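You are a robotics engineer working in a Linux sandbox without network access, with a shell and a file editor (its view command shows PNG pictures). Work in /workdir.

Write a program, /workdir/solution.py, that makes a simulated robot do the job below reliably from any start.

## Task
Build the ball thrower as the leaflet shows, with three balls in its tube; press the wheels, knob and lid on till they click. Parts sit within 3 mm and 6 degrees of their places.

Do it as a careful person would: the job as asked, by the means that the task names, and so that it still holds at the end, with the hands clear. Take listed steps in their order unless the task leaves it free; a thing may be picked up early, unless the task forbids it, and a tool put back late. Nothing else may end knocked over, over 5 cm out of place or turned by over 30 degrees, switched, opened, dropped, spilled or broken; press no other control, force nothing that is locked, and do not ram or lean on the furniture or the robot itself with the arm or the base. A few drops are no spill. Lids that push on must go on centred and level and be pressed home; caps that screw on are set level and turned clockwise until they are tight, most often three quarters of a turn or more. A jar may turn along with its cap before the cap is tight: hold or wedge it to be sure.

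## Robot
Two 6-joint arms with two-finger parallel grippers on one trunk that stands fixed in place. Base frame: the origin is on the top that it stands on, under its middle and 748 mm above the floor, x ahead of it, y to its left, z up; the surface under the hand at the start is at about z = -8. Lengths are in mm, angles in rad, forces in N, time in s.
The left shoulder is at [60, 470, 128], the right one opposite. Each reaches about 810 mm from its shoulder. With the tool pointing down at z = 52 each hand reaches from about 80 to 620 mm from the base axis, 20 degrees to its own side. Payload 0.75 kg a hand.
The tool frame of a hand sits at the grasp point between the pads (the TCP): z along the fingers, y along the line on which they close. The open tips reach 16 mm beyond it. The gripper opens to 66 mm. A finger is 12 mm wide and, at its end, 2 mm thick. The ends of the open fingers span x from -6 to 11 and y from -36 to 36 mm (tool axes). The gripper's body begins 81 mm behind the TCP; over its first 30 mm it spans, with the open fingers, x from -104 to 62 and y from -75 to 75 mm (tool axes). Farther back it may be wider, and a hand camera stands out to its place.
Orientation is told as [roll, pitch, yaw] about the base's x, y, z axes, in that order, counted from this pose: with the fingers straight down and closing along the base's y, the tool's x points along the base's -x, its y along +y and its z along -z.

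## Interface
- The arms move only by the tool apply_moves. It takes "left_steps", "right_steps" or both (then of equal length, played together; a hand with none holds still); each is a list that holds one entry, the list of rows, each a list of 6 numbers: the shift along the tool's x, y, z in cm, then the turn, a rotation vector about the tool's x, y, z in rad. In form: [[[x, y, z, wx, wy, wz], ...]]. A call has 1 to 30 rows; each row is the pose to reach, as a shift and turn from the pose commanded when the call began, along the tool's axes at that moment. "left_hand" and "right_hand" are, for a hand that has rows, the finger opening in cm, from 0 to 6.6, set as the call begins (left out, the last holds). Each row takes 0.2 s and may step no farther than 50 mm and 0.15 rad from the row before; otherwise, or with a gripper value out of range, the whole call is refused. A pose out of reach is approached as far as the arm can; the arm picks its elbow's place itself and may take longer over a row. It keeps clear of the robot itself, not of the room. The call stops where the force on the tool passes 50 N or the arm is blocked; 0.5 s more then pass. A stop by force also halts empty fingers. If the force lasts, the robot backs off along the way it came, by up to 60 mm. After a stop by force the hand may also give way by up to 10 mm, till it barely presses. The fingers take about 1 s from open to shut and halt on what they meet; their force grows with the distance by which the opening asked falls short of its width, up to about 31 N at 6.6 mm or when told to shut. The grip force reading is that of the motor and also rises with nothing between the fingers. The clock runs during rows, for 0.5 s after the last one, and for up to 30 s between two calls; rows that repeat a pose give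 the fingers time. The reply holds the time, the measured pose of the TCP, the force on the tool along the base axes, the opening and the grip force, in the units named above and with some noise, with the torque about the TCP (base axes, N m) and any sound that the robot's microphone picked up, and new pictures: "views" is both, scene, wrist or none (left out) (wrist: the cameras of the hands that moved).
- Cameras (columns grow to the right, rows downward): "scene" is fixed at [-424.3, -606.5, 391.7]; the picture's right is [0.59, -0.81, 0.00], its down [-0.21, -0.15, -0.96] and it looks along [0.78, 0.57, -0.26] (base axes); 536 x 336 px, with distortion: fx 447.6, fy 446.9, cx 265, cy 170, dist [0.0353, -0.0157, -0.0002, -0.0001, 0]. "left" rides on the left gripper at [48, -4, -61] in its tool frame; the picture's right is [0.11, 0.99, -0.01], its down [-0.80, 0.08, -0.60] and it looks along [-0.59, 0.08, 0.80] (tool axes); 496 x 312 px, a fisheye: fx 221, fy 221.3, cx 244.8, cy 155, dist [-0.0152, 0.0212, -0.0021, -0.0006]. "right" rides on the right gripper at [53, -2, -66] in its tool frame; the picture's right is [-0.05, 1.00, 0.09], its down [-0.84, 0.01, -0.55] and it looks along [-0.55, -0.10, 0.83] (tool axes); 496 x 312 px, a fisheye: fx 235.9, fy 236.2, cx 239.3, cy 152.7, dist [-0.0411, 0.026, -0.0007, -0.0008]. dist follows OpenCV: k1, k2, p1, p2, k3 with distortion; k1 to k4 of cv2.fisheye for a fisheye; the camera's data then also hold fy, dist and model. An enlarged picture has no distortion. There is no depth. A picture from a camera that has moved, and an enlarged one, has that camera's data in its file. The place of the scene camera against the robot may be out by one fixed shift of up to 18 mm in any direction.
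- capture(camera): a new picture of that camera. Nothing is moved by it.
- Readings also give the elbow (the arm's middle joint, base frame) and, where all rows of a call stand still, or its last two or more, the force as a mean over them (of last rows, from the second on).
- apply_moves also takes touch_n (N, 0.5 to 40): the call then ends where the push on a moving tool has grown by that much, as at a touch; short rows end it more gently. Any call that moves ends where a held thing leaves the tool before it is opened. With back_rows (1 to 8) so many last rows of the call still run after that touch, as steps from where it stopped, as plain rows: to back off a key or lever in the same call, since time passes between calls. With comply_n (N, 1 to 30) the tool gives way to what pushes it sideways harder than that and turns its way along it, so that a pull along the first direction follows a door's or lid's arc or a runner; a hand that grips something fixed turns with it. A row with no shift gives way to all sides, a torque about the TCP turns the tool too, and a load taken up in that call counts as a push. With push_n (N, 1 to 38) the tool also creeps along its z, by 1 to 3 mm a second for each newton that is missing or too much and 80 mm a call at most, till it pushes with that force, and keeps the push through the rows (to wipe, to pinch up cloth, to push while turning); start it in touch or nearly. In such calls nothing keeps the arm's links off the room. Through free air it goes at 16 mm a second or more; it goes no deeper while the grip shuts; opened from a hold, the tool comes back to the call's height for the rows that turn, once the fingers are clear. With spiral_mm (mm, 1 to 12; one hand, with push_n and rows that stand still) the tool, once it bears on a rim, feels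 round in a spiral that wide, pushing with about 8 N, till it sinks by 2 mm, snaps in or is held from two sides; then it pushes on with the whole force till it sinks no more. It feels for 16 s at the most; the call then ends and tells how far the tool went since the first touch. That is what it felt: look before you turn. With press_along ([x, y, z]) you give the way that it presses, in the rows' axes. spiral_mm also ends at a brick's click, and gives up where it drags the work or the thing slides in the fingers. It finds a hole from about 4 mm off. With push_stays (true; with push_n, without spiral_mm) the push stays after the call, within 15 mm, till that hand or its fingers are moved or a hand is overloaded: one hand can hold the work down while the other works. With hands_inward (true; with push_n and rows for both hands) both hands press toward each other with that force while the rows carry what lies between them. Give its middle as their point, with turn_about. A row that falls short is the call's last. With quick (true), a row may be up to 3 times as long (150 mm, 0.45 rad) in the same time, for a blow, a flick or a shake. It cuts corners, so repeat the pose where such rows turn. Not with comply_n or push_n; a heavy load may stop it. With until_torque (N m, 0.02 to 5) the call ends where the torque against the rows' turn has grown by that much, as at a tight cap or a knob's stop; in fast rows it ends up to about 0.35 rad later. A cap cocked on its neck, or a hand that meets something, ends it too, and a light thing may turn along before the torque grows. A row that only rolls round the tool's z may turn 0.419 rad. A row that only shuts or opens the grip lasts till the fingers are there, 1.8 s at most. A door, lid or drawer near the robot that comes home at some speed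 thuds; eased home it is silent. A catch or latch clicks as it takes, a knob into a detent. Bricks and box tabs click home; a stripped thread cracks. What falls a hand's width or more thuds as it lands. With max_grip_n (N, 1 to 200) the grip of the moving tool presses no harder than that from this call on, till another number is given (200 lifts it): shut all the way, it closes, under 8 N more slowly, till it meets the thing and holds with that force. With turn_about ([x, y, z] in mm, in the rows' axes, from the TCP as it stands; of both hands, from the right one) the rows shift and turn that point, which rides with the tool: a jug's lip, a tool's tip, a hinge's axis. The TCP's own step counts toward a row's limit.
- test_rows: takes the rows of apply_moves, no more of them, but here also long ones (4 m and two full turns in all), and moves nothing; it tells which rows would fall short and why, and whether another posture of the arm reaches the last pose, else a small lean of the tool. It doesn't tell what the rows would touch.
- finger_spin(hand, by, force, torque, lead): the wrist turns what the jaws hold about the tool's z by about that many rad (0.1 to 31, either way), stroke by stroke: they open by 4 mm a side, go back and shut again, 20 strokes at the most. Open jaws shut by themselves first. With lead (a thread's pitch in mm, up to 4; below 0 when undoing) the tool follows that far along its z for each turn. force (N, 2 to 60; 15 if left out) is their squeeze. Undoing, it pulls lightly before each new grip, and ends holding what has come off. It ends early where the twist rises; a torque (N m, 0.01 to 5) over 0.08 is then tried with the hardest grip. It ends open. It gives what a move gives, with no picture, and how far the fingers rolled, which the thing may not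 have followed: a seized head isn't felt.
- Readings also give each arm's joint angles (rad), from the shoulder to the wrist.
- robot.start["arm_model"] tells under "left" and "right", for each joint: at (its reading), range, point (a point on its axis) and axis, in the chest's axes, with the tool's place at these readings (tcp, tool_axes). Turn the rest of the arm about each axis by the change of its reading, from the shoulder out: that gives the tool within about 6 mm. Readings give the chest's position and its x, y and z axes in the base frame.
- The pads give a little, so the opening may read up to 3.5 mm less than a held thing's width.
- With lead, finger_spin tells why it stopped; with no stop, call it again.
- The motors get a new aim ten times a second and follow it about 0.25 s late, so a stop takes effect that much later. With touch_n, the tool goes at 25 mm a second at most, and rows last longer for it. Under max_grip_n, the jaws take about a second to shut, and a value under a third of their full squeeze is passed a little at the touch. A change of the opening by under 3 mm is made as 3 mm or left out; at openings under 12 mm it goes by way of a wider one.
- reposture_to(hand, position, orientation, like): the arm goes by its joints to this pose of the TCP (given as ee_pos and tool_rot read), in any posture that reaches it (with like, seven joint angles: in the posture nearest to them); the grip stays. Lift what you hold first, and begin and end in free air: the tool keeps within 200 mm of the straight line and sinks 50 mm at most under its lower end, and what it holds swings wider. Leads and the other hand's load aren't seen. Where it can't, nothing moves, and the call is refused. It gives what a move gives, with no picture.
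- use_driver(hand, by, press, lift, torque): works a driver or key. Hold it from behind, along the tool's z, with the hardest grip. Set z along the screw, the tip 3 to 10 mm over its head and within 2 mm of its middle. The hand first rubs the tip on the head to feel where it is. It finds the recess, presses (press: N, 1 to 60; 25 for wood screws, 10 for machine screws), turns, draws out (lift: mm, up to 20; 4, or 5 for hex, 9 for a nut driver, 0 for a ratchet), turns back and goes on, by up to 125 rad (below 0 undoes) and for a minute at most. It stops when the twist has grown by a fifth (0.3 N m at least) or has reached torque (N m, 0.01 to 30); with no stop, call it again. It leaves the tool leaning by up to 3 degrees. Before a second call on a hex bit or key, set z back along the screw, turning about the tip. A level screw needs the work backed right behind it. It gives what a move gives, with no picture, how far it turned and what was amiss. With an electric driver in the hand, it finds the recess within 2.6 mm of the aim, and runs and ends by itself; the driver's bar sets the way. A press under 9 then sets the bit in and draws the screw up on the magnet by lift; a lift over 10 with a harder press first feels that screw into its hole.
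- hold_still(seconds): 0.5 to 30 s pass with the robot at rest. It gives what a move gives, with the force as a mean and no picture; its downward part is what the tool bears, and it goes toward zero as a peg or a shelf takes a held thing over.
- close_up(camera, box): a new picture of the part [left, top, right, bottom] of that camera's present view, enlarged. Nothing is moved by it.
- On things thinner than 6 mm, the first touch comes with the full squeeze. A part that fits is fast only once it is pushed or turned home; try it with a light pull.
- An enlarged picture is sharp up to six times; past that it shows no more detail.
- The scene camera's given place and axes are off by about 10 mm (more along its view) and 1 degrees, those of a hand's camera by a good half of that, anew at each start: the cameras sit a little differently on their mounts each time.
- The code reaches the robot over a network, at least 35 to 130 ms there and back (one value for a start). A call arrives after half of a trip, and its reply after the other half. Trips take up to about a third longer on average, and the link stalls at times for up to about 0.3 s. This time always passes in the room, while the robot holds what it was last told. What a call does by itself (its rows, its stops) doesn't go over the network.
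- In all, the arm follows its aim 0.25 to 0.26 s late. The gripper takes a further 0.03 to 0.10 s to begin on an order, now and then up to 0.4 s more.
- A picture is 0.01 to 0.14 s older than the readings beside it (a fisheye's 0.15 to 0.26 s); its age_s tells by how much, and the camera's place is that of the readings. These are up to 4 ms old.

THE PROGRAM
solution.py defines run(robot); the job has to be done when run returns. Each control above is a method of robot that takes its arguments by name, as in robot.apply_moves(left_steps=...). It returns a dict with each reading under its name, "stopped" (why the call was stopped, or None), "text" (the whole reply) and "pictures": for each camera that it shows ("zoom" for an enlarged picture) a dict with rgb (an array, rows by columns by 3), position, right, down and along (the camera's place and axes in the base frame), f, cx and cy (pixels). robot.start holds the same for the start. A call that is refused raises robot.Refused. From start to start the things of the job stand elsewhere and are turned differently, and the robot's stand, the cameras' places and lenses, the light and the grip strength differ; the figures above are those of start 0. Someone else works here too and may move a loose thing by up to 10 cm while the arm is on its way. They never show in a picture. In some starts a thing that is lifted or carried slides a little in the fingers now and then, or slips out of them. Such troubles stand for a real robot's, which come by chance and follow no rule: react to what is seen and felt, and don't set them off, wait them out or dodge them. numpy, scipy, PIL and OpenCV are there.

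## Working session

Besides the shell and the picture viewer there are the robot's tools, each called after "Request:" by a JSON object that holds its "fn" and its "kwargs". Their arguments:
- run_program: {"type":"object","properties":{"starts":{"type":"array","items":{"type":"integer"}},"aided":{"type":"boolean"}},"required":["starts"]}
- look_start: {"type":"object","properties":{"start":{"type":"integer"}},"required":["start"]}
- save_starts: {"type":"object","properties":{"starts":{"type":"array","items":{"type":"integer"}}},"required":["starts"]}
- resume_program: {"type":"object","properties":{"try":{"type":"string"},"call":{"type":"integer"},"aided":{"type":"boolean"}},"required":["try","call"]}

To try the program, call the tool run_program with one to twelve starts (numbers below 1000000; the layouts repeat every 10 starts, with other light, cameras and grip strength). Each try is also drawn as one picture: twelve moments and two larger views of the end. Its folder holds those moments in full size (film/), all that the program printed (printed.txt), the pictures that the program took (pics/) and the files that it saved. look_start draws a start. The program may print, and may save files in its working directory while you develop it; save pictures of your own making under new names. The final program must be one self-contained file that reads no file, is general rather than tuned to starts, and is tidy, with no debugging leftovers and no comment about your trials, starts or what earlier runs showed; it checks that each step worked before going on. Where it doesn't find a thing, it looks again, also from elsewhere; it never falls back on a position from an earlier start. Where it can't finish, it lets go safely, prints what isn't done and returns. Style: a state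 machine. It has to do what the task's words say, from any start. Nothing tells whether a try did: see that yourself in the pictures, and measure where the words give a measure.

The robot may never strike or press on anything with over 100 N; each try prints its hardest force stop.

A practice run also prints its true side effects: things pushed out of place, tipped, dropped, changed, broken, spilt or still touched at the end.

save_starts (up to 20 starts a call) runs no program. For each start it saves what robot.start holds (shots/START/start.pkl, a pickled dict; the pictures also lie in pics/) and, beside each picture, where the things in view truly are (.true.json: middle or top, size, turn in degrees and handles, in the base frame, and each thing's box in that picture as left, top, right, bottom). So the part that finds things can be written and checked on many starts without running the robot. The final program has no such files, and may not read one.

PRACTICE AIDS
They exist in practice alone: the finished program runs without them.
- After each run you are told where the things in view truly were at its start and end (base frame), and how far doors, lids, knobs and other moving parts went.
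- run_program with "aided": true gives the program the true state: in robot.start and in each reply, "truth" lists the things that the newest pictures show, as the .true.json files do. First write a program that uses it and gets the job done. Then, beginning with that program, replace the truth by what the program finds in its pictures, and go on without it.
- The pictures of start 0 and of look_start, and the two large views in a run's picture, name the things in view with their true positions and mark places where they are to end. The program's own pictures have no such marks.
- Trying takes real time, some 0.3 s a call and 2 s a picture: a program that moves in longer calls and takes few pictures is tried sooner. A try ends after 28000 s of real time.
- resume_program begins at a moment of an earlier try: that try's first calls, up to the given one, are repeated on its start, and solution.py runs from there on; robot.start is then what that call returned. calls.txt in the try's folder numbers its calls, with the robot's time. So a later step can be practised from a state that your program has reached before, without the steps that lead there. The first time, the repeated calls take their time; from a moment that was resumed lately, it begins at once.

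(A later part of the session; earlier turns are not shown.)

```bash
cd /workdir && cat src/d_kin.py src/e_arm.py
```

```text
# ---------------------------------------------------------------- kinematics and calibration

JOINTS = [0, 1, 3, 4, 5, 6]


def read_pose(reply, hand):
    roll, pitch, yaw = reply[hand + "_tool_rot"]
    frame = pose(reply[hand + "_ee_pos"])
    frame[:3, :3] = turn((0, 0, yaw)) @ turn((0, pitch, 0)) @ turn((roll, 0, 0)) @ np.diag([-1.0, 1.0, -1.0])
    return frame


def tool_pose(position, yaw, lean=0.0):
    """The tool pointing down, its camera behind it as seen along yaw, its tips leaning ahead."""
    return pose(position, (0, 0, yaw)) @ pose(vector=(0, np.pi - lean, 0))


class Chain:
    """One arm's geometry, with the errors of its joint readings and the true place of its camera."""

    def __init__(self, start, hand):
        model = start["arm_model"][hand]
        points = np.array(model["point"] + [model["tcp"]]) + np.round(start["chest position"])
        self.shoulder = points[1]
        self.upper, self.fore, self.wrist = norm(points[[3, 5, 7]] - points[[1, 3, 5]])
        zero = (self.angles(read_pose(start, hand)) - np.array(start[hand + "_joint angles"])[JOINTS]) * (0, 1, 1, 0, 1, 0)
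        self.low, self.high = np.array(model["range"])[JOINTS].T + zero
        self.low[2] = 0.2
        self.offsets = np.zeros(6)
        self.mount = inverse(read_pose(start, hand)) @ View(start["pictures"][hand]).told

    def frames(self, angles):
        frame, found = pose(self.shoulder), []
        for angle, axis, length in zip(angles, (2, 1, 1, 2, 1, 2), (0, self.upper, self.fore, 0, 0, self.wrist)):
            found.append((frame[:3, 3], frame[:3, axis]))
            frame = frame @ pose(vector=np.eye(3)[axis] * angle)
            frame[:3, 3] += frame[:3, 2] * length
        return frame, found

    def tool(self, angles):
        return self.frames(angles)[0]

    def jacobian(self, angles, point):
        origins, axes = (np.array(column) for column in zip(*self.frames(angles)[1]))
        return np.r_[np.cross(axes, point - origins).T, axes.T]

    def angles(self, tool):
        """Joint angles for one pose or a stack of poses; beyond reach the elbow comes out straight."""
        wrist = tool[..., :3, 3] - tool[..., :3, 2] * self.wrist - self.shoulder
        swing = np.arctan2(wrist[..., 1], wrist[..., 0])
        bend = np.arccos(np.clip((norm(wrist) ** 2 - self.upper ** 2 - self.fore ** 2) / (2 * self.upper * self.fore), -1, 1))
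        lift = (np.arctan2(norm(wrist[..., :2]), wrist[..., 2])
                - np.arctan2(self.fore * np.sin(bend), self.upper + self.fore * np.cos(bend)))
        level = np.stack([-np.sin(swing), np.cos(swing), 0 * swing], -1)
        along = np.stack([np.sin(lift + bend) * np.cos(swing), np.sin(lift + bend) * np.sin(swing), np.cos(lift + bend)], -1)
        rest = np.stack([np.cross(level, along), level, along], -2) @ tool[..., :3, :3]
        return np.stack([swing, lift, bend, np.arctan2(rest[..., 1, 2], rest[..., 0, 2]),
                         np.arccos(np.clip(rest[..., 2, 2], -1, 1)), np.arctan2(rest[..., 2, 1], -rest[..., 2, 0])], -1)

    def readings(self, tool):
        return self.angles(tool) - self.offsets

    def leeway(self, tool):
        """How far, in rad, a true pose keeps from the joints' limits and from a straight wrist."""
        angles = self.readings(tool)
        return np.minimum(np.minimum(angles - self.low, self.high - angles).min(-1), angles[..., 4] - 0.25)

    def within_reach(self, tool):
        """The pose, drawn toward the shoulder as far as the arm's length demands."""
        wrist = tool[:3, 3] - tool[:3, 2] * self.wrist - self.shoulder
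        spare = np.sqrt(max((0.98 * (self.upper + self.fore)) ** 2 - wrist[2] ** 2, 0)) - norm(wrist[:2])
        return shifted(tool, unit(wrist * (1, 1, 0)) * min(spare, 0))

    def line(self, start, goal, stride):
        """Joint readings along a straight line, turning the way that the joints allow."""
        first, last = self.angles(start), self.angles(goal)
        swept = sum(norm(gap(*(self.tool(first + (last - first) * (n + end) / 4) for end in (0, 1)))[3:]) for n in range(4))
        count = int(max(norm(gap(goal, start)[:3]) / stride, swept / 0.085)) + 1
        shares = np.arange(1, count + 1)[:, None] / count
        frames = np.array([self.tool(angles) for angles in first + (last - first) * shares])
        frames[:, :3, 3] = start[:3, 3] + (goal[:3, 3] - start[:3, 3]) * shares
        return np.clip(self.readings(frames), self.low + 0.06, self.high - 0.06)

    def find_camera(self, picture, opening):
        """Places the camera on the hand by where the fingers appear in its picture."""
        view = View(picture, self.mount)
        fingers = Body(finger_tips(opening), np.eye(4))
        outline = Outline(view, fingers, density=10)
        grid = np.arange(-20, 21, 2.0)
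        shifts = np.array(list(itertools.product(grid, grid[3:-3], grid)))
        pixels = view.project(outline.local + shifts[:, None])
        outward = 4 * outline.across * np.sign(outline.change[:, :1])
        contrast = np.log((view.colours(pixels + outward).max(-1) + 15) / (view.colours(pixels - outward).max(-1) + 15))
        fingers.frame = pose(shifts[contrast.clip(-0.7, 0.7).mean(1).argmax()])
        fit = Fit([view], fingers, stiffness(7, 0.006), spans=(6, 4, 3, 2, 2), anchor=np.eye(4))
        if fit.share > 0.5:
            self.mount = inverse(fingers.frame) @ self.mount
        return fit.share > 0.5


class Shot(View):
    """A picture of a hand's camera, with the joint readings that it was taken at."""

    def __init__(self, picture, chain, read, opening):
        super().__init__(picture)
        self.chain, self.read = chain, read
        self.fingers = [Body(finger_covers(opening))]
        self.place()

    def place(self):
        self.fingers[0].frame = self.chain.tool(self.read + self.chain.offsets)
        self.frame = self.fingers[0].frame @ self.chain.mount


class Sighting:
    """The base's pose in one camera's frame, per unit of its scale."""

    def __init__(self, view, base, fit):
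        self.chain, self.angles = view.chain, view.read
        self.relative = inverse(view.frame) @ base.frame
        self.relative[:3, 3] /= base.scale
        spread = np.linalg.inv(fit.information + stiffness(100, 1)) + np.linalg.inv(stiffness(0.5, 0.003))
        self.weight = np.linalg.inv(spread)


def calibrate(chains, sightings, base):
    """Fits joint errors, camera mounts and the base's place and scale to all sightings; gives each one's misfit."""
    tolerance = np.r_[[0.025, 0.015, 0.015, 0.05, 0.03, 0.05, 1.0, 0.7, 1.5, 0.005, 0.005, 0.005] * len(chains),
                      200, 200, 200, 1, 0.3]
    total = np.zeros(len(tolerance))
    for attempt in range(8):
        matrix, pull, misfits = np.diag(tolerance ** -2), -total / tolerance ** 2, []
        for sighting in sightings:
            chain, first = sighting.chain, 12 * chains.index(sighting.chain)
            tool = chain.tool(sighting.angles + chain.offsets)
            camera = tool @ chain.mount
            seen = camera @ sighting.relative
            lever = seen[:3, 3] - camera[:3, 3]
            seen[:3, 3] = camera[:3, 3] + lever * base.scale
            rows = np.zeros((6, len(tolerance)))
            rows[:, first:first + 6] = chain.jacobian(sighting.angles + chain.offsets, seen[:3, 3])
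            rows[:3, first + 6:first + 9] = rows[3:, first + 9:first + 12] = tool[:3, :3]
            rows[:3, first + 9:first + 12] = np.cross(tool[:3, :3].T, lever * base.scale).T
            rows[[0, 1, 2, 5], [-5, -4, -3, -2]] = -1
            rows[:3, -1] = lever
            error = gap(base.frame, seen)
            misfits.append(np.sqrt(error @ sighting.weight @ error / 6))
            weight = sighting.weight / (1 + (misfits[-1] / max(2.0, 100 / 3 ** attempt)) ** 2)
            matrix, pull = matrix + rows.T @ weight @ rows, pull + rows.T @ weight @ error
        step = np.linalg.solve(matrix, pull)
        total += step
        for chain, own in zip(chains, step[:-5].reshape(-1, 12)):
            chain.offsets, chain.mount = chain.offsets + own[:6], nudged(chain.mount, own[6:])
        base.frame, base.scale = nudged(base.frame, np.r_[step[-5:-2], 0, 0, step[-2]]), base.scale + step[-1]
    return np.array(misfits)


# ---------------------------------------------------------------- moving a soft arm

SLACK = np.array([2.8, 10.5, 5.5, 1.0, 1.5, 2.0]) / 1000
SPRING = np.array([67.0, 330.0, 240.0, 65.0, 110.0, 10.0]) * 1000
SAG = np.array([0, -0.01, 0, 0, 0, 0])
WIDE = 66.0


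class Trouble(Exception):
    """A step did not work."""


class Arm:
    """Drives one arm by true poses. A joint rests short of its aim by its slack, plus a bias that is learnt on the way."""

    def __init__(self, robot, hand):
        self.robot, self.hand, self.chain = robot, hand, Chain(robot.start, hand)
        self.side, self.clicks, self.shunned = np.sign(self.chain.shoulder[1]), 0, []
        self.note(robot.start)
        self.restart()

    def note(self, reply):
        self.reply = reply
        self.read = self.chain.angles(read_pose(reply, self.hand))
        self.opening, self.load = reply[self.hand + "_grip_width"], reply[self.hand + "_force"][2]
        heard = "".join(line for line in reply.get("text", "").splitlines() if line.startswith("heard"))
        self.clicks += "snap" in heard or "click" in heard

    def restart(self):
        self.target, self.aim, self.bias, self.way = self.read, self.read, SAG.copy(), np.zeros(6)

    @property
    def angles(self):
        return self.read + self.chain.offsets

    @property
    def tool(self):
        return self.chain.tool(self.angles)

    def rows(self, aims):
        steps = [inverse(self.chain.tool(self.aim)) @ self.chain.tool(aim) for aim in aims]
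        return {self.hand + "_steps": [[np.r_[step[:3, 3] / 10, turn_vector(step[:3, :3])].tolist() for step in steps]]}

    def play(self, aims, **options):
        path = [self.aim]
        for aim in aims:
            step = gap(self.chain.tool(aim), self.chain.tool(path[-1]))
            path += list(np.linspace(path[-1], aim, int(max(norm(step[:3]) / 42, norm(step[3:]) / 0.12)) + 2)[1:])
        for first in range(1, len(path), 20):
            batch = path[first:first + 20]
            self.note(self.robot.apply_moves(**self.rows(batch), **options))
            self.aim = batch[-1]
            if self.reply["stopped"] or "out of reach" in self.reply["text"] or np.abs(self.aim - self.read).max() > 0.2:
                self.restart()
                raise Trouble(f"the {self.hand} arm stopped: {self.reply['stopped'] or 'out of reach'}")

    def clears_body(self, tool, opening):
        """Whether the robot lets the hand come to this pose, and a little beyond, without meeting itself."""
        if STAND.distance(apply(tool, hand_points(opening))).min() > 45:
            return True
        if abs(self.opening - opening) > 3:
            self.grip(opening)
        tool = shifted(tool, 3 * unit((self.chain.shoulder - tool[:3, 3]) * (1, 1, 0)))
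        aims = [self.chain.readings(raised(tool, height)) + self.bias for height in (110, -5)]
        text = self.robot.test_rows(**self.rows(aims))["text"]
        return "body" not in text and "no clear posture" not in text

    def glide(self, targets, **options):
        """Passes through these joint readings and rests at the last."""
        aims = []
        for target in targets:
            self.way = np.where(np.abs(target - self.target) > 0.0012, np.sign(target - self.target), self.way)
            self.target = target
            aims.append(target + self.bias + self.way * SLACK)
        self.play(aims + aims[-1:], **options)

    def move(self, *goals, stride=30.0, **options):
        """Goes through free air on straight lines."""
        starts, self.target = (self.tool,) + goals, self.read
        self.glide(np.vstack([self.chain.line(start, goal, stride) for start, goal in zip(starts, goals)]), **options)
        self.bias = self.bias + self.target - self.read

    def grip(self, opening, rows=4, **options):
        self.play([self.aim] * rows, **{self.hand + "_hand": min(opening, WIDE) / 10}, **options)

    def look(self):
        self.play([self.aim])
        return Shot(self.robot.capture(camera=self.hand)["pictures"][self.hand], self.chain, self.read, self.opening)

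    def miss(self, goal, point):
        """How far a point that rides with the tool lies from its place at the goal: x, y, z and yaw."""
        return np.r_[apply(self.tool, point) - apply(goal, point), gap(self.tool, goal)[5]]

    def trim(self, point, miss):
        """Lets the wrist make up for this sideways miss of the point."""
        slopes = self.chain.jacobian(self.angles, apply(self.tool, point))[[0, 1, 5], 3:]
        self.bias[3:] -= np.clip(np.linalg.solve(slopes, miss[[0, 1, 3]]), -0.01, 0.01)

    def sink(self, goal, *heights):
        self.glide([self.chain.readings(raised(goal, height)) for height in heights])

    def hover(self, goal, point, height):
        """Comes down to this height over the goal, so that every joint has taken up its slack for the way on."""
        self.move(raised(goal, height + 8), stride=12)
        for attempt in range(7):
            self.sink(goal, height + 8, height + 8, height + 4, height)
            miss = self.miss(goal, point)
            if norm(miss[:2]) < 0.8 + 0.1 * attempt and abs(miss[2]) < 2:
                return
            self.bias = self.bias + 0.6 * (self.target - self.read)

    def lower(self, goal, point, entry, floor):
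        """Feels its way down to the floor, most gently near the entry; gives the point's height over the goal."""
        height = entry + 3
        while True:
            height = max(height - (2.5 if height > entry - 4 else 5), floor)
            self.sink(goal, height)
            above = self.miss(goal, point)[2]
            if height == floor or above - height > (2.5 if self.load > 5 else 4.5):
                return above

    def push(self, goal, point, force):
        """Aims at the goal as if a load of this force bore up on the point."""
        angles = self.chain.angles(goal)
        self.target = angles - self.chain.offsets
        aim = self.target + self.bias + self.way * SLACK - force * self.chain.jacobian(angles, apply(goal, point))[2] / SPRING
        self.play([(self.aim + aim) / 2, aim, aim])
```

```bash
cd /workdir && cat src/f_find.py src/g_plan.py
```

```text
# ---------------------------------------------------------------- finding things anywhere on the table

CELL = 4.0
GRID = np.stack(np.meshgrid(np.arange(-20, 680, CELL), np.arange(-620, 620, CELL), [0.0], indexing="ij"), -1)[:, :, 0]


def around(reach, step, heights=(0.0,)):
    line = np.arange(-(reach // step), reach // step + 1) * step
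    return np.array([(x, y, z) for x in line for y in line for z in heights if np.hypot(x, y) <= reach + step / 2])


def contrast(views, body, others, shifts, width, density=5.0):
    """For each shift of the body, the share of its outline across which the pictures change colour as they should."""
    total, count = np.zeros(len(shifts)), 8
    for view in views:
        outline = Outline(view, body, others, density)
        if not len(outline.local):
            continue
        points = body.world(outline.local)
        pixels = view.project(points)
        pixels = pixels + np.tensordot(shifts, view.project(points + np.eye(3)[:, None]) - pixels, 1)
        aside = outline.across * max(1.3, width * view.focal[0] / norm(view.eye - body.frame[:3, 3]))
        step = sample(view.tones, pixels + aside) - sample(view.tones, pixels - aside)
        expected = TONES[outline.paint[0]] - TONES[outline.paint[1]]
        along = (step * unit(expected)).sum(-1)
        match = np.clip(along / (0.7 * norm(expected) + 1e-6), 0, 1) * (along / (norm(step) + 1e-6)) ** 2
        total += np.where(outline.either, 0.6 * np.minimum(norm(step) / 0.2, 1), match).sum(1)
        count += len(points)
    return total / count


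def depth_image(view, others):
    coarse = np.stack(np.meshgrid(*(np.arange(3, size, 6) for size in view.size)), -1)
    depth = cast([*others, *view.fingers], view.eye, view.rays(coarse.reshape(-1, 2)))[0].reshape(coarse.shape[:2])
    depth = cv2.erode((depth * view.shows(coarse, 0)).astype(np.float32), np.ones((3, 3)))
    return cv2.resize(depth, tuple(view.size), interpolation=cv2.INTER_NEAREST)


def hints(views, marks, table, scale, others=()):
    """Map over the table of how well the views agree on the marks: paint at a height, of a width, in a ring or patch."""
    chart, depths = 1.0, [depth_image(view, others) for view in views]
    for paint, height, width, radius in marks:
        total, weight, points = 0.0, 0.1, GRID + UP * (table + height * scale)
        for view, depth in zip(views, depths):
            window = np.ones((2 * int(0.6 * width * view.focal[0] / max(view.eye[2] - points[0, 0, 2], 90)) + 3,) * 2)
            likeness = cv2.morphologyEx(view.likeness(PAINT[paint]), cv2.MORPH_TOPHAT, window)
            pixels, away = view.project(points), norm(points - view.eye)
            worth = view.shows(pixels) * (sample(depth, pixels) > away) * (300 / np.maximum(away, 200)) ** 3
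            total, weight = total + worth * sample(likeness, pixels), weight + worth
        span = np.arange(-int((radius + 2 * width) / CELL), int((radius + 2 * width) / CELL) + 1) * CELL
        off = (np.hypot(span, span[:, None]) - radius * scale) / width
        core, rim = np.exp(-(off / 0.45) ** 2), np.exp(-off ** 2)
        chart = chart * np.maximum(cv2.filter2D(total / weight, -1, core / core.sum() - 0.8 * rim / rim.sum()), 0)
    return chart


def peaks(chart, apart, count):
    chart = chart.copy()
    for _ in range(count):
        spot = GRID[np.unravel_index(chart.argmax(), chart.shape)]
        chart[norm(GRID - spot) < apart] = -1
        yield spot


def sight_base(view, base, reach, turns, others=()):
    """Searches one view for the base near its supposed pose; gives the best body and its fit."""
    shifts, guesses = around(reach, 6, (-20, 0, 20) if reach > 20 else (0,)), []
    for angle in turns:
        rough = Body(BASE_BULK, base.frame @ flat_pose(0, 0, 0, angle), base.scale)
        scores = contrast([view], rough, others, shifts, 7, density=8)
        guesses.append((scores.max(), shifted(rough.frame, shifts[scores.argmax()])))
    found = []
    for _, frame in sorted(guesses, key=lambda guess: -guess[0])[:1 + len(turns) // 8]:
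        body = Body(base.solids, frame, base.scale)
        found.append((body, Fit([view], body, stiffness(30, 0.08), others, (12, 8, 5, 3, 2))))
    return max(found, key=lambda pair: pair[1].share * min(pair[1].count, 150))


def find_leaflet(views, base, others):
    """The leaning sheet behind the base, as the plane on which the views agree about its print."""
    prints = []
    for view in views:
        level = np.log(view.smooth[..., 0] + 14)
        detail = np.clip(cv2.GaussianBlur(level, (0, 0), 2) - cv2.GaussianBlur(level, (0, 0), 6), -0.15, 0.15)
        prints.append(detail * (depth_image(view, [base, *others]) > 1000))
    across, height = np.meshgrid(np.arange(-380, 381, 10.0), np.arange(30, 200, 14.0))
    sheet = np.stack([height * LEAFLET_SLOPE, across, height], -1)

    def sharpness(frame):
        pixels = [view.project(apply(frame, sheet)) for view in views]
        seen = np.array([sample(image, at) * view.shows(at) for view, image, at in zip(views, prints, pixels)])
        return (seen.sum(0) ** 2 - (seen ** 2).sum(0)).sum(0)

    frame = max((flat_pose(*base.frame[:3, 3] + (x, 0, 0), yaw) for x in range(90, 320, 12) for yaw in np.arange(-8, 9) * 0.06),
                key=lambda frame: sharpness(frame).sum())
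    middle = across[0, np.convolve(np.sqrt(np.maximum(sharpness(frame), 0)), np.ones(int(36 * base.scale)), "same").argmax()]
    ends = middle + np.array([-230, 230]) * base.scale
    section = ((-8, 0), (190, 0), (285 * LEAFLET_SLOPE - 8, 285), (190, 285))
    return Body([Hull([(x, y, z) for y in ends for x, z in section], "white")], frame)


class Thing(Body):
    """A part of the kit."""

    def __init__(self, kind, frame, scale):
        super().__init__(kind.solids, frame, scale, kind.creases)
        self.kind = kind

    @property
    def bulk(self):
        return Body(self.kind.bulk, self.frame, self.scale)

    @property
    def middle(self):
        return self.world(UP * self.kind.size[2] / 2)

    @property
    def skin(self):
        """Points over its bulk, in its own frame."""
        length, width, height = self.kind.size
        if self.kind.round:
            rim = [apply(frame, (length / 2, 0, 0))[:2] for frame in self.kind.turns[::3]]
        else:
            rim = itertools.product(*(np.linspace(-side / 2, side / 2, int(side / 25) + 2) for side in (length, width)))
        return np.array([(x, y, z) for x, y in rim for z in (0, height)]) * self.scale


def visible(view, points, others):
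    clear = cast([*others, *view.fingers], view.eye, unit(points - view.eye))[0] > norm(points - view.eye)
    return (clear & view.shows(view.project(points))).mean()


def worth(view, points, others):
    return visible(view, points, others) / norm(points.mean(0) - view.eye)


def best_views(views, points, others, count):
    """The views of one hand that show most of the points from nearest by."""
    ranked = sorted(views, key=lambda view: -worth(view, points, others))
    return [view for view in ranked if view.chain is ranked[0].chain][:count]


def drawing(bodies, eye, rays):
    """The tone that each ray should see, whether that can be relied on, and the body that it meets."""
    _, paint, normal, owner = cast(bodies, eye, rays)
    plain = (paint != PAINT["finger"]) & ((paint != PAINT["steel"]) | (normal[:, 2] < 0.5))
    upward = np.maximum(normal[:, 2:], 0)
    return tone(PALETTE[paint] * (0.68 + 0.32 * upward) + 12 * upward * (paint == PAINT["black"])[:, None]), plain, owner


def agreement(views, thing, others):
    """Correlation between what the thing would add to the views and what they show beyond the other things."""
    pairs = [np.zeros((0, 2, 3))]
    for view in views:
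        half = 0.65 * norm(thing.kind.size) * view.focal[0] / norm(view.eye - thing.middle)
        line = np.arange(-half, half, max(1, half / 45))
        pixels = np.stack(np.meshgrid(line, line), -1) + view.project(thing.middle)
        own = cast([thing], view.eye, view.rays(pixels.reshape(-1, 2)))[3].reshape(len(line), -1) == 0
        pixels = pixels[(cv2.dilate(own.astype(np.uint8), np.ones((7, 7))) > 0) & view.shows(pixels)]
        if len(pixels) < 20:
            continue
        drawn, plain, owner = drawing([thing, *others, *view.fingers], view.eye, view.rays(pixels))
        backdrop = drawing(others, view.eye, view.rays(pixels))[0]
        if (plain & (owner == 0)).any():
            both = np.stack([drawn - backdrop, sample(view.tones, pixels) - backdrop], 1)[plain]
            pairs.append(both - both.mean(0))
    drawn, seen = np.vstack(pairs).transpose(1, 0, 2)
    return (drawn * seen).sum() / np.sqrt(((drawn ** 2).sum() + 0.2) * ((seen ** 2).sum() + 0.1 * (drawn ** 2).sum() + 0.2))


def match(views, kind, frames, scale, others, reach):
    """The best fit of a kind of part near any of the poses, and how well it agrees with the views."""
    step = 2 if kind.round else 4
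    shifts, guesses = around(reach, step), []
    for frame in frames:
        scores = contrast(views, Thing(kind, frame, scale), others, shifts, 0.8 * step)
        guesses.append((scores.max(), shifted(frame, shifts[scores.argmax()])))
    things = [Thing(kind, frame, scale) for _, frame in sorted(guesses, key=lambda guess: -guess[0])[:4]]
    for thing in things:
        Fit(views, thing, stiffness((20, 20, 1.5), (0.003, 0.003, 0.003 if kind.round else 0.3)), others, (5, 3, 2), 3)
    return max(((agreement(views, thing, others), thing) for thing in things), key=lambda pair: pair[0])


def candidates(views, kind, table, scale, others, count):
    chart = hints(views, kind.marks, table, scale, others)
    for other in others:
        chart[other.distance(GRID + UP * (table + 15)) < 5] = 0
    for spot in peaks(chart, max(36, kind.size[:2].mean() * 0.7), count):
        near = best_views(views, spot + around(kind.size[:2].max() / 2, 10, (table, table + kind.size[2])), others, 4)
        yaws = [0] if kind.round else np.arange(0, 2 * np.pi / len(kind.turns), 12 / kind.size[:2].max())
        frames = [flat_pose(*spot[:2], table + (10 * scale if kind is BALL else 0), yaw) for yaw in yaws]
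        yield match(near, kind, frames, scale, others, 12 + np.ptp(kind.size[:2]) / 2)


# ---------------------------------------------------------------- choosing grips and routes

PINCH = np.array([1.0, 0.0, 9.0])
TIPS = np.array([2.0, 0.0, 16.0])
LEANS = np.array([0, 0.12, 0.24, 0.36, 0.48, 0.62, -0.12, -0.24, -0.36, -0.48, -0.62])
HOPELESS = 50.0


def carried(frames, points):
    return points @ np.swapaxes(frames[..., :3, :3], -1, -2) + frames[..., None, :3, 3]


def clearance(points, obstacles):
    return np.min([obstacle.distance(points).min(-1) for obstacle in obstacles], axis=0)


class Hold:
    """A way to hold a kind of part: the tool's pose in the part's frame."""

    def __init__(self, kind, scale, point, yaw, lean):
        self.frame = tool_pose(np.multiply(point, scale), yaw, lean) @ pose(-PINCH)
        self.width = np.abs(self.frame[:3, 1]) @ kind.size * scale
        self.opening = min(self.width + 16, WIDE)
        self.cost = norm(np.array(point[:2])) / 25 + self.width / 100


@functools.lru_cache(None)
def holds_for(kind, scale):
    return [Hold(kind, scale, point, yaw, lean) for point, yaws in kind.grips for yaw in yaws for lean in LEANS]


def reach_costs(arm, holds, frames, obstacles):
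    """For each hold and each pose of a part, how awkward it is to reach and how near the hand comes to other things."""
    tools = frames[None] @ np.array([hold.frame for hold in holds])[:, None]
    leeway = np.minimum(arm.chain.leeway(tools), arm.chain.leeway(pose(UP * 40) @ tools))
    costs = np.where(leeway > 0.1, 5 * np.maximum(0.45 - leeway, 0) + 6 * (1 + tools[..., 2, 2]), np.inf)
    for tool in arm.shunned:
        costs += 8 * np.exp(-(((tools - tool) * (2, 2, 2, 0.03)) ** 2).sum((-1, -2)))
    fit = np.isfinite(costs)
    if fit.any():
        hands = np.array([hand_points(hold.opening) for hold in holds])[fit.nonzero()[0]]
        room = clearance(carried(tools[fit], hands), obstacles)
        costs[fit] += np.interp(room, (-30, -2, 1, 4, 10, 25), (500, HOPELESS, 12, 3, 0.5, 0))
        costs[fit] += 0.05 * np.abs(arm.chain.angles(tools[fit])[:, 5])
    return costs


class Access:
    """The cost, for each arm, hold and like-looking turn, of having a thing in hand at one pose."""

    def __init__(self, arms, thing, frame, obstacles):
        self.arms, self.thing, self.frames = arms, thing, frame @ thing.kind.turns
        self.holds, self.confirmed = holds_for(thing.kind, thing.scale), set()
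        self.costs = np.array([reach_costs(arm, self.holds, self.frames, obstacles) for arm in arms])

    def frame(self, choice):
        return self.frames[self.costs[choice].argmin()]

    def confirm(self, choice):
        """Asks the robot about the best pose for this arm and hold, and strikes it out if it is barred."""
        index, hold = (*choice, self.costs[choice].argmin()), self.holds[choice[1]]
        if index in self.confirmed or self.arms[choice[0]].clears_body(self.frame(choice) @ hold.frame, hold.opening):
            self.confirmed.add(index)
        else:
            self.costs[index] = np.inf
        return index in self.confirmed


class Leg:
    """One arm taking a thing from one pose to another."""

    def __init__(self, start, goal):
        self.start, self.goal, self.choice = start, goal, None

    def cost(self):
        costs = self.start.costs.min(2) + self.goal.costs.min(2) + [hold.cost for hold in self.start.holds]
        self.choice = np.unravel_index(costs.argmin(), costs.shape)
        return costs.min()

    def confirm(self):
        return self.start.confirm(self.choice) and self.goal.confirm(self.choice)


def cheapest(plans):
    """The best of these lists of legs, and its cost."""
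    while True:
        cost, legs = min(((sum(leg.cost() + 4 for leg in legs) - 4, legs) for legs in plans), key=lambda pair: pair[0])
        if cost > HOPELESS or all(leg.confirm() for leg in legs):
            return cost, legs


def free_places(thing, table, shoulders, obstacles):
    """Poses on the table with room for the thing, as near to all of these shoulders as may be."""
    spots = GRID + UP * (table + 5)
    room = np.min([obstacle.distance(spots) for obstacle in obstacles], axis=0) - thing.kind.size[:2].min() / 2
    chart = 1000 + 5 * np.minimum(room, 40) - np.max([norm(spots - shoulder) for shoulder in shoulders], axis=0).clip(350)
    chart *= (room > 10) & (np.abs(GRID[..., 0] - 290) < 210) & (np.abs(GRID[..., 1]) < 300)
    for spot in peaks(chart, 60, 6):
        for yaw in np.arange(0, 2 * np.pi / len(thing.kind.turns), 0.524):
            frame = flat_pose(*spot[:2], table, yaw)
            if clearance(apply(frame, thing.skin), obstacles) > 10:
                yield frame


def route(arm, goal, points, obstacles):
    """Up, across and down, no higher than the things in the way demand."""
    start, routes, chain = arm.tool, [], arm.chain
    for height in max(start[2, 3], goal[2, 3]) + np.arange(0, 260, 20):
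        corners = [chain.within_reach(raised(end, height - end[2, 3])) for end in (start, goal)]
        tools = np.array([chain.tool(read + chain.offsets) for read in chain.line(*corners, 15)])
        routes.append((clearance(carried(tools, points), obstacles).min(), corners))
        if routes[-1][0] > 25 or height > 380:
            break
    return max(routes, key=lambda pair: pair[0])[1] + [goal]


class SocketSearch:
    """Where a socket may truly lie (x, y, yaw), given the places at which the part has come down on its rim."""

    def __init__(self, kind, tool):
        lever = 0.0 if kind.round else kind.size[:2].max() / 2
        spread = np.random.default_rng(0).standard_t(4, (700, 3)).clip(-5, 5) * (1.0, 0.7, 0.004)
        self.guesses = spread @ turn(UP * yaw_of(tool @ pose(vector=(0, np.pi, 0)))).T * (1, 1, not kind.round)
        self.metric, self.odds = np.array([1, 1, lever]), np.ones(len(spread))
        self.nearness = np.exp(-(norm((self.guesses[:, None] - self.guesses) * self.metric) / 1.1) ** 2)

    def best(self):
        return self.guesses[(self.nearness @ self.odds).argmax()]

    def rule_out(self, place):
        self.odds *= 1 - 0.85 * np.exp(-(norm((self.guesses - place) * self.metric) / 0.9) ** 4)
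```

```bash
cd /workdir && cat src/h_bench.py tmp/tail_log.py tmp/dev.py tmp/ed.py tmp/sum.py tmp/lg.sh tmp/track.py build.sh
```

```text
# ---------------------------------------------------------------- what is known of the bench

SURE = {WHEEL: 0.5, GUARD: 0.55, RAMP: 0.58, BALL: 0.45, HOLDER: 0.35, LID: 0.5,
        BATTERY: 0.4, CHUTE: 0.55, MOTOR: 0.48, TUBE: 0.18, KNOB: 0.55}


class Bench:
    """The base, the loose parts, the fitted parts and what else must not be hit."""

    def __init__(self, chains):
        self.chains, self.base = chains, Body(base_solids(), np.eye(4))
        self.loose, self.fitted, self.fixtures = [], [], [STAND]

    @property
    def table(self):
        return self.base.frame[2, 3]

    @property
    def scale(self):
        return self.base.scale

    @property
    def block(self):
        return Body(BASE_BULK, self.base.frame, self.scale)

    def seat(self, step):
        return self.base.frame @ pose(step.seat * self.scale)

    def parts(self, *but):
        return ([Thing(step.kind, self.seat(step), self.scale) for step in self.fitted]
                + [thing for thing in self.loose if thing not in but])

    def obstacles(self, *but):
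        return [self.block, *self.fixtures] + [thing.bulk for thing in self.parts(*but)]

    def backdrop(self, *but):
        return [self.base, STAND, *self.parts(*but)]

    def calibrate(self, shots):
        """Finds the base, and by it the scale of the kit, the table's height and the errors of both arms."""
        chart = hints(shots, [("blue", DECK, 220, 0)], 0, 1) * (np.abs(GRID[..., 1]) < 320)
        self.base.frame = pose(next(peaks(chart, 100, 1)))
        deck, mounts, sightings = self.base.world(around(120, 20, (DECK,))), [chain.mount for chain in self.chains], []
        for shot in sorted(shots, key=lambda shot: -worth(shot, deck, ())):
            known = min(sum(sighting.chain is shot.chain for sighting in sightings), 3)
            turns = np.arange(48) * np.pi / 24 if not sightings else (0,) if known == 3 else (-0.1, 0, 0.1)
            seen, fit = sight_base(shot, self.base, (80, 40, 40, 12)[known], turns)
            if fit.share < 0.55 or fit.count < 60:
                continue
            if not sightings:
                self.base.frame = flat_pose(*seen.frame[:3, 3], yaw_of(seen.frame))
            sightings.append(Sighting(shot, seen, fit))
            for chain, mount in zip(self.chains, mounts):
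                chain.offsets, chain.mount = np.zeros(6), mount
            calibrate(self.chains, sightings, self.base)
            for other in shots:
                other.place()
        return all(sum(sighting.chain is chain for sighting in sightings) >= 5 for chain in self.chains)

    def sight(self, shot):
        """The base as this shot shows it, or None; the bench follows where it has slid to."""
        seen = Body(self.base.solids, self.base.frame, self.scale)
        fit = Fit([shot], seen, stiffness((5, 5, 2), (0.008, 0.008, 0.03)), self.parts(), (10, 5, 3, 2))
        if fit.share < 0.5 or fit.count < 40:
            return None
        self.base.frame = flat_pose(*seen.frame[:2, 3], self.table, yaw_of(seen.frame))
        return seen

    def sits(self, shot, step, thing):
        """Whether the shot shows the thing down in its seat."""
        base, others = self.sight(shot) or self.base, self.backdrop(thing)
        thing.frame = seat = base.frame @ pose(step.seat * self.scale)
        Fit([shot], thing, stiffness((2, 2, 4) if step.fall else (0.3, 0.3, 4), 0.004), others, (10, 5, 3, 2))
        near = norm(gap(thing.frame, seat)[:3]) < (9 if step.fall else 4)
        return near and agreement([shot], thing, others) > 0.6 * SURE[step.kind]

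    def relocate(self, shots):
        """Finds the base again, also if it has been moved."""
        frame, deck = self.base.frame, self.base.world(around(120, 20, (DECK,)))
        for shot in sorted(shots, key=lambda shot: -worth(shot, deck, ()))[:4]:
            seen, _ = sight_base(shot, self.base, 120, np.arange(-6, 7) * 0.12)
            self.base.frame = flat_pose(*seen.frame[:2, 3], self.table, yaw_of(seen.frame))
            if self.sight(shot):
                return True
            self.base.frame = frame
        return False

    def find_parts(self, shots, kinds):
        """Searches the whole table for these parts, and the places where they were last seen."""
        known, self.loose, self.fixtures = self.loose, [], [STAND]
        for kind, sure in SURE.items():
            if kind is BATTERY:
                self.fixtures.append(find_leaflet(shots, self.block, self.parts()))
            others, wanted = [self.block, *self.fixtures, *self.parts()], kinds.count(kind)
            found = list(candidates(shots, kind, self.table, self.scale, others, wanted + 3)) if wanted else []
            found += [match(best_views(shots, apply(thing.frame, thing.skin), others, 4), kind, [thing.frame], self.scale, others, 12)
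                      for thing in known if thing.kind is kind]
            for score, thing in sorted(found, key=lambda pair: -pair[0]):
                if wanted and score > sure and (kind is HOLDER or all(other.bulk.distance(thing.middle) > 5 for other in self.loose)):
                    self.loose.append(thing)
                    wanted -= 1

    def plan(self, arms, step):
        """The legs that bring a part to its seat: at once, by way of the table, or after a neighbour has been set aside."""
        things, seat = [thing for thing in self.loose if thing.kind is step.kind], raised(self.seat(step), step.fall * self.scale)

        def direct(thing, *gone):
            return Leg(*(Access(arms, thing, frame, self.obstacles(thing, *gone)) for frame in (thing.frame, seat)))

        def stops(thing, shoulders, *barred):
            for place in free_places(thing, self.table, shoulders, [*self.obstacles(thing), *barred]):
                yield Access(arms, thing, place, self.obstacles(thing))

        plans = [[direct(thing)] for thing in things]
        if cheapest(plans)[0] > 7:
            plans += [[Leg(leg.start, stop), Leg(stop, leg.goal)] for leg, in plans
                      for stop in stops(leg.start.thing, [chain.shoulder for chain in self.chains])]
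        for thing, other in itertools.product(things, self.loose):
            movable = other.kind not in (HOLDER, BALL, thing.kind) and norm(other.middle - thing.middle) < 180
            if movable and cheapest(plans)[0] > 10:
                then, start = direct(thing, other), Access(arms, other, other.frame, self.obstacles(other))
                shoulder = min((chain.shoulder for chain in self.chains), key=lambda point: norm(point - other.middle))
                aside = cheapest([[Leg(start, stop)] for stop in stops(other, [shoulder], Body([disc(130, 200, 1, "table")], thing.frame))])[1]
                plans += [aside + [then]] + [aside + [Leg(then.start, legs[0].goal), legs[1]] for legs in plans
                                             if len(legs) == 2 and legs[0].start.thing is thing]
        return cheapest(plans)




# ======== development only: logging ========
import pickle,time,traceback
np.set_printoptions(precision=1,suppress=True,linewidth=250)
LOGF=open('log.txt','w');DEV=dict(n=0,job=None,truth={},shots=[],pic=0,state='',fit=None,snaps=[])
def fmt(x):
    if isinstance(x,np.ndarray): return '['+' '.join(fmt(float(v)) for v in x.ravel())+']'
    if isinstance(x,float): return ('%.1f'%x).replace('0.','.') if abs(x)<1 else '%.1f'%x if abs(x)<20 else '%.0f'%x
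    return str(x)
def log(*a): print(DEV['n'],*map(fmt,a),file=LOGF,flush=True)
def mrad(g): return np.r_[g[:3],g[3:]*1000]
def snap(name,view,bodies,others=()):
    z=2;im=cv2.resize(np.clip(view.rgb,0,255).astype(np.uint8)[:,:,::-1],None,fx=z,fy=z,interpolation=cv2.INTER_CUBIC)
    for b in bodies:
        o=Outline(view,b,[x for x in list(bodies)+list(others) if x is not b],4)
        for p,e in zip((view.project(b.world(o.local))+.5)*z-.5,o.either): cv2.circle(im,(int(p[0]*16),int(p[1]*16)),12,(255,0,255) if e else (0,255,255),-1,cv2.LINE_AA,4)
    cv2.imwrite(f'd{view.n:04d}_{name}.jpg',im,[1,85])
class Spy:
    def __init__(s,r): s.r=r;s.start=r.start;s.Refused=r.Refused
    def __getattr__(s,name):
        def f(**k):
            r=getattr(s.r,name)(**k);DEV['n']+=1;DEV['last']=r
            txt=[l for l in r['text'].split('\n') if l and not l.startswith(('left_','right_','t:','chest','left j','right j'))]
            if txt and name=='apply_moves': log('  TEXT',DEV['state'],txt)
            for t in r.get('truth') or []:
                if 'leaflet' in t['name']: continue
                old=DEV['truth'].setdefault(t['name'],[]);c=np.array(t['centre']);j=DEV['job']
                if j and j.held is not None and j.thing.kind.name in t['name'].split()[-1:]+['battery'*('battery' in t['name'])]:
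                    d=c-apply(j.arm.tool@j.held,UP*j.thing.kind.size[2]/2*j.thing.scale)
                    if norm(d)<25: DEV['heldtruth']=(j.arm.tool[:3,:3].T@d,t['tilt']);continue
                if j and j.thing and j.thing.kind.name in t['name'].split()[-1:]+['battery'*('battery' in t['name'])] and DEV['state'] in('grasp','seat','press','check','set_down'):
                    if DEV['state'] in('press','check') or j.held is None: old.append(c)
                    continue
                if not any(norm(c-o)<6 for o in old):
                    if len(old)>={'wheel motor':2,'green throwing wheel':2,'yellow practice ball':3}.get(t['name'],1) and DEV['state'] not in('check',): log('  MOVED',t['name'],c,'tilt',t['tilt'],'from',min(old,key=lambda o:norm(c-o)))
                    old.append(c)
            return r
        return f
def wrap_(cls,name,after=None,before=None):
    old=getattr(cls,name)
    def new(s,*a,**k):
        if before: before(s,*a,**k)
        r=old(s,*a,**k)
        if after: after(s,r,*a,**k)
        return r
    setattr(cls,name,new)
def _look(s,r):
    j=DEV['job'];r.n=DEV['n'];p=dict(DEV['last']['pictures'][s.hand]);p['rgb']=None
    DEV['shots'].append(dict(n=r.n,hand=s.hand,pic=p,read=r.read,opening=s.opening,truth=DEV['last'].get('truth'),state=DEV['state'],offsets=s.chain.offsets,mount=s.chain.mount,round=j.rounds,
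        base=j.bench.base.frame,scale=j.bench.scale,done=len(j.bench.fitted),loose=[(t.kind.name,t.frame,t is j.thing) for t in j.bench.loose],held=j.held))
wrap_(Arm,'look',_look)
wrap_(Arm,'lower',lambda s,r,g,p,e,f:log('  lower',s.miss(g,p)*(1,1,1,1000),'entry',float(e),'F',float(s.load)))
wrap_(Arm,'push',lambda s,r,g,p,f:log('  push',f,s.miss(g,p)[:3],np.array(s.reply[s.hand+'_force'])) if f>=25 else None)
wrap_(Bench,'plan',lambda s,r,*a:log('plan %.1f'%r[0],len(r[1])) if r[0]>3 else None)
wrap_(Job,'work_down',lambda s,r,g,p,a:log('  work',float(a),'->',s.arm.miss(g,p)[:3],np.array(s.arm.reply[s.arm.hand+'_force'])) if a>=1.5 else None)
wrap_(SocketSearch,'best',lambda s,r:DEV.update(guess=r))
wrap_(Job,'sight_seat',lambda s,r:DEV.update(seat=r))
def _letgo(s):
    if DEV['state']=='seat': g=gap(s.arm.tool@s.held,DEV['seat']);R=s.arm.tool[:3,:3].T;B=s.bench.base.frame[:3,:3].T;log(' SEATED',s.thing.kind.name,'tool',R@g[:3],'base',B@g[:3],g[3:]*1000)
wrap_(Job,'let_go',before=_letgo)
def _fit0(s,views,body,*a,**k): s.f0=body.frame
def _fit(s,r,views,body,prior,others=(),*a,**k):
    if DEV['state']=='survey' or len(views)!=1 or DEV.get('quiet'): return
    R=views[0].fingers[0].frame[:3,:3].T;g=gap(body.frame,s.f0);name=body.kind.name if isinstance(body,Thing) else 'base'
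    log('  fit',name,R@g[:3],R@g[3:]*1000,'%.2f'%s.share,s.count,'agree %.2f'%agreement(views,body,others) if name!='base' else '',*(DEV.pop('heldtruth',())))
    if name!='base': snap(DEV['state']+'_'+name,views[0],[body],others)
wrap_(Fit,'__init__',_fit,_fit0)
def _enter(name):
    def f(s,*a): DEV['state']=name
    return f
for _n in('survey','choose','approach','grasp','set_down','seat','press','check','recover','finish'): wrap_(Job,_n,before=_enter(_n))
wrap_(Job,'survey',lambda s,r:log('SURVEY %.3f'%s.bench.scale,s.bench.base.frame[:3,3],*[t.kind.name+fmt(t.middle) for t in s.bench.loose]))
wrap_(Job,'choose',lambda s,r:log('==',s.thing.kind.name,s.arm.hand,'relay '+fmt(s.place[:3,3]) if s.place is not None else '','lean %.2f'%np.arccos(-s.hold.frame[2,2]),'t',time.time()-DEV['t0']) if s.todo else None)
_print=print
def print(*a,**k):
    _print(*a,**k)
    if 'file' not in k: log('PRINT',DEV['state'],*a)
def run(robot):
    DEV['t0']=time.time();DEV['job']=Job(Spy(robot))
    try: DEV['job'].run()
    finally:
        st={k:v for k,v in robot.start.items()};pickle.dump((DEV['shots'],st),open('log.pkl','wb'));log('END',time.time()-DEV['t0'])
import os
os.environ['OMP_NUM_THREADS']='1';os.environ['OPENBLAS_NUM_THREADS']='1'
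import glob,sys,pickle,time,json,os
sys.path.insert(0,'/workdir/tmp')
from mont import mont
for _f in sorted(glob.glob('/workdir/src/[a-y]_*.py')): exec(compile(open(_f).read(),_f,'exec'))
np.set_printoptions(precision=2,suppress=True,linewidth=200)
def draw(view,bodies,others=(),z=2,density=3,crop=None):
    im=cv2.resize(np.clip(view.rgb,0,255).astype(np.uint8)[:,:,::-1],None,fx=z,fy=z,interpolation=cv2.INTER_CUBIC)
    allp=[]
    for b in bodies:
        o=Outline(view,b,[x for x in list(bodies)+list(others) if x is not b],density)
        P=(view.project(b.world(o.local))+.5)*z-.5;allp.append(P)
        for p,e in zip(P,o.either):
            cv2.circle(im,(int(p[0]*16),int(p[1]*16)),12,(255,0,255) if e else (0,255,255),-1,cv2.LINE_AA,4)
    if crop and len(allp[0]):
        P=allp[0];c=(P.min(0)+P.max(0))/2;h=max((P.max(0)-P.min(0)).max()/2+10*z,40)
        im=cv2.resize(cv2.getRectSubPix(im,(int(2*h),int(2*h)),tuple(map(float,c))),(crop,crop),interpolation=cv2.INTER_AREA)
    return im
def tframe(t): return flat_pose(t['centre'][0],t['centre'][1],t['foot_top_z'][0],np.radians(t['yaw']))
from scipy.spatial.transform import Rotation as Ro
def toolpose(r,h):
    T=np.eye(4);T[:3,:3]=Ro.from_euler('xyz',r[h+'_tool_rot']).as_matrix()@np.diag([-1,1,-1.]);T[:3,3]=r[h+'_ee_pos'];return T
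def paramfit(build,P,items,free,spans,sig=3.,verbose=True,density=5):
    """items: dicts with views, body, prior, anchor, others, arg"""
    P=dict(P);P0=dict(P)
    for span in spans:
        n=len(free);H=np.eye(n)/sig**2;g=np.array([(P0[k]-P[k])/sig**2 for k in free]);back=[];cache={};allr=[]
        for it in items:
            arg=it.get('arg',())
            if arg not in cache: cache[arg]=(build(P,*arg),[build({**P,k:P[k]+1e-6} ,*arg) for k in free])
            S,SP=cache[arg];b=it['body'];b.solids=S;A=[];B=[];sh=[];st=[]
            for vi,v in enumerate(it['views']):
                o=Outline(v,b,it['others'][vi] if 'others' in it else (),density)
                if len(o.local)<5: continue
                sp=density*max(norm(v.eye-b.frame[:3,3]),60)/v.focal[0]/b.scale;le=b.local(v.eye)
                pts=b.world(o.local);px=v.project(pts)
                slope=np.einsum('nkc,nc->nk',v.project(pts[:,None]+.01*np.eye(3))-px[:,None],o.across)/.01
                E0=[s.edges(le,sp)[0] for s in S];cols=[]
                for Sp in SP:
                    E=[]
                    for s0,s,e0 in zip(S,Sp,E0):
                        same=all(np.array_equal(getattr(s,a,0),getattr(s0,a,0)) for a in('corners','rings','origin','radius'))
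                        e=e0 if same else s.edges(le,sp)[0]
                        E.append(e if e.shape==e0.shape else e0)
                    d=(np.vstack(E)[o.index]-o.local)/1e-6;d[norm(d)>50]=0
                    cols.append(((d*b.scale@b.frame[:3,:3].T)*slope).sum(1))
                A.append(np.c_[slope,np.cross(pts-b.frame[:3,3],slope)]);B.append(np.array(cols).T);s_,t_=o.search(px,span);sh.append(s_);st.append(t_)
            if not A: continue
            A=np.vstack(A);B=np.vstack(B);sh=np.concatenate(sh);st=np.concatenate(st)
            w=np.clip((st-1)/6,0,1)/(1+(sh/max(.8,.5*span))**2)**2/max(1,.3*span)**2;allr.append(sh[st>3])
            Haa=A.T@(A*w[:,None])+it['prior'];Hab=A.T@(B*w[:,None]);ga=A.T@(w*sh)+it['prior']@gap(it['anchor'],b.frame)
            Hi=np.linalg.inv(Haa);H+=B.T@(B*w[:,None])-Hab.T@Hi@Hab;g+=B.T@(w*sh)-Hab.T@Hi@ga;back.append((b,Hi,Hab,ga))
        d=np.linalg.solve(H,g)
        for k,x in zip(free,d): P[k]+=x
        for b,Hi,Hab,ga in back: b.frame=nudged(b.frame,Hi@(ga-Hab@d))
        allr=np.concatenate(allr)
        if verbose: print(span,'med',np.median(np.abs(allr)).round(3),'in1',(np.abs(allr)<1).mean().round(3),flush=True)
    sd=np.sqrt(np.diag(np.linalg.inv(H)))
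    print(', '.join(f'{k}={P[k]:.2f}'+(f'(±{s:.1f})' if s>.15 else '') for k,s in zip(free,sd)))
    for it in items: it['body'].solids=build(P,*it.get('arg',()))
    return P
KINDS={k.name:k for k in(CHUTE,MOTOR,WHEEL,RAMP,GUARD,KNOB,BATTERY,TUBE,BALL,LID,HOLDER)}
def kind_of(name):
    return BATTERY if 'battery' in name else KINDS.get(name.split()[-1])
class Run:
    def __init__(s,name):
        s.dir=glob.glob(f'/workdir/runs/{name}')[0];s.S,s.start=pickle.load(open(s.dir+'/log.pkl','rb'))
        s.chains={h:Chain(s.start,h) for h in('left','right')}
        caps=[int(l.split()[0]) for l in open(s.dir+'/calls.txt') if 'capture' in l]
        fs=sorted([f for f in glob.glob(s.dir+'/pics/*.png') if '/000_' not in f],key=lambda f:int(os.path.basename(f).split('_')[0]))
        s.files=dict(zip(caps[::-1],fs[::-1]))
        for d in s.S: s.chains[d['hand']].offsets,s.chains[d['hand']].mount=d['offsets'],d['mount']
    def shot(s,d):
        v=Shot({**d['pic'],'rgb':cv2.imread(s.files[d['n']])[:,:,::-1]},s.chains[d['hand']],d['read'],d['opening']);v.n=d['n'];return v
    def bench(s,d):
        b=Bench(list(s.chains.values()));b.base.frame,b.base.scale=d['base'],d['scale'];b.fitted=leaflet_steps()[:d['done']];th=None
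        for n,f,me in d['loose']:
            b.loose.append(Thing(KINDS[n],f,b.scale));th=b.loose[-1] if me else th
        return b,th
    def survey(s,rnd=0):
        D=[d for d in s.S if d['state']=='survey' and d['round']==rnd];nxt=s.S[min([d is D[-1] for d in s.S].index(True)+1,len(s.S)-1)]
        T={(t['name'],tuple(t['centre'])):t for d in D for t in d['truth'] or []}
        return [s.shot(d) for d in D],s.bench(nxt)[0],list(T.values())
def sub(f,a,b):
    f='/workdir/'+(f if '/' in f else [x for x in __import__('glob').glob('src/*.py',root_dir='/workdir') if x[4]==f][0])
    s=open(f).read(); assert s.count(a)==1,(f,a,s.count(a)); open(f,'w').write(s.replace(a,b))
def between(f,a,b,new):
    f='/workdir/'+(f if '/' in f else [x for x in __import__('glob').glob('src/*.py',root_dir='/workdir') if x[4]==f][0])
    s=open(f).read(); assert s.count(a)==1,(f,a,s.count(a)); i=s.index(a); j=s.index(b,i+1) if b else len(s); open(f,'w').write(s[:i]+new+s[j:])
import sys,glob,re
for d in sorted(sum([glob.glob(f'/workdir/runs/{a}*') for a in sys.argv[1:]],[]),key=lambda s:(len(s),s)):
    out=[];L=open(d+'/log.txt').read().split('\n')
    for l in L:
        w=l.split()
        if len(w)>2 and w[1]=='==': out.append([w[2][:2]+('>' if 'relay' in l else ''),-1,''])
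        elif out and ' lower ' in l and 'entry 2.0' not in l and 'entry 4.0' not in l: out[-1][1]+=1
        elif out and 'Trouble' in l: out[-1][2]+='!%s'%w[0]
        elif out and ' work ' in l and float(w[2])>3.5: out[-1][2]+='w'
    print(d.split('start')[1],' '.join(f'{a}{b if b>0 else ""}{c}' for a,b,c in out),L[-2].split()[-1])
#!/bin/sh
# lg.sh run_start from to
awk -v a=$2 -v b=$3 '$1>=a && $1<=b' /workdir/runs/$1/log.txt | sed 's/the commanded pose is now the measured one//; s/hand out of reach, approached as far as the arm can//' | cut -c1-${4:-150}
from dev import *
R=Run(sys.argv[1]);last=None
for d in R.S:
    cur=[(np.array(t['centre']),t['tilt']) for t in d['truth'] or [] if sys.argv[2] in t['name']]
    if cur and int(sys.argv[3])<=d['n']<=int(sys.argv[4]) and (last is None or any(all(norm(c-l)>1.8 or abs(t-u)>1 for l,u in last) for c,t in cur)): print(d['n'],d['state'],d['done'],*[f'{c} {t}' for c,t in cur]);last=cur
#!/bin/sh
# usage: build.sh [tail files]   -> solution.py
cd /workdir && cat src/[a-y]_*.py "$@" > solution.py && python3 -c "import ast;ast.parse(open('solution.py').read())" && wc -l solution.py
```

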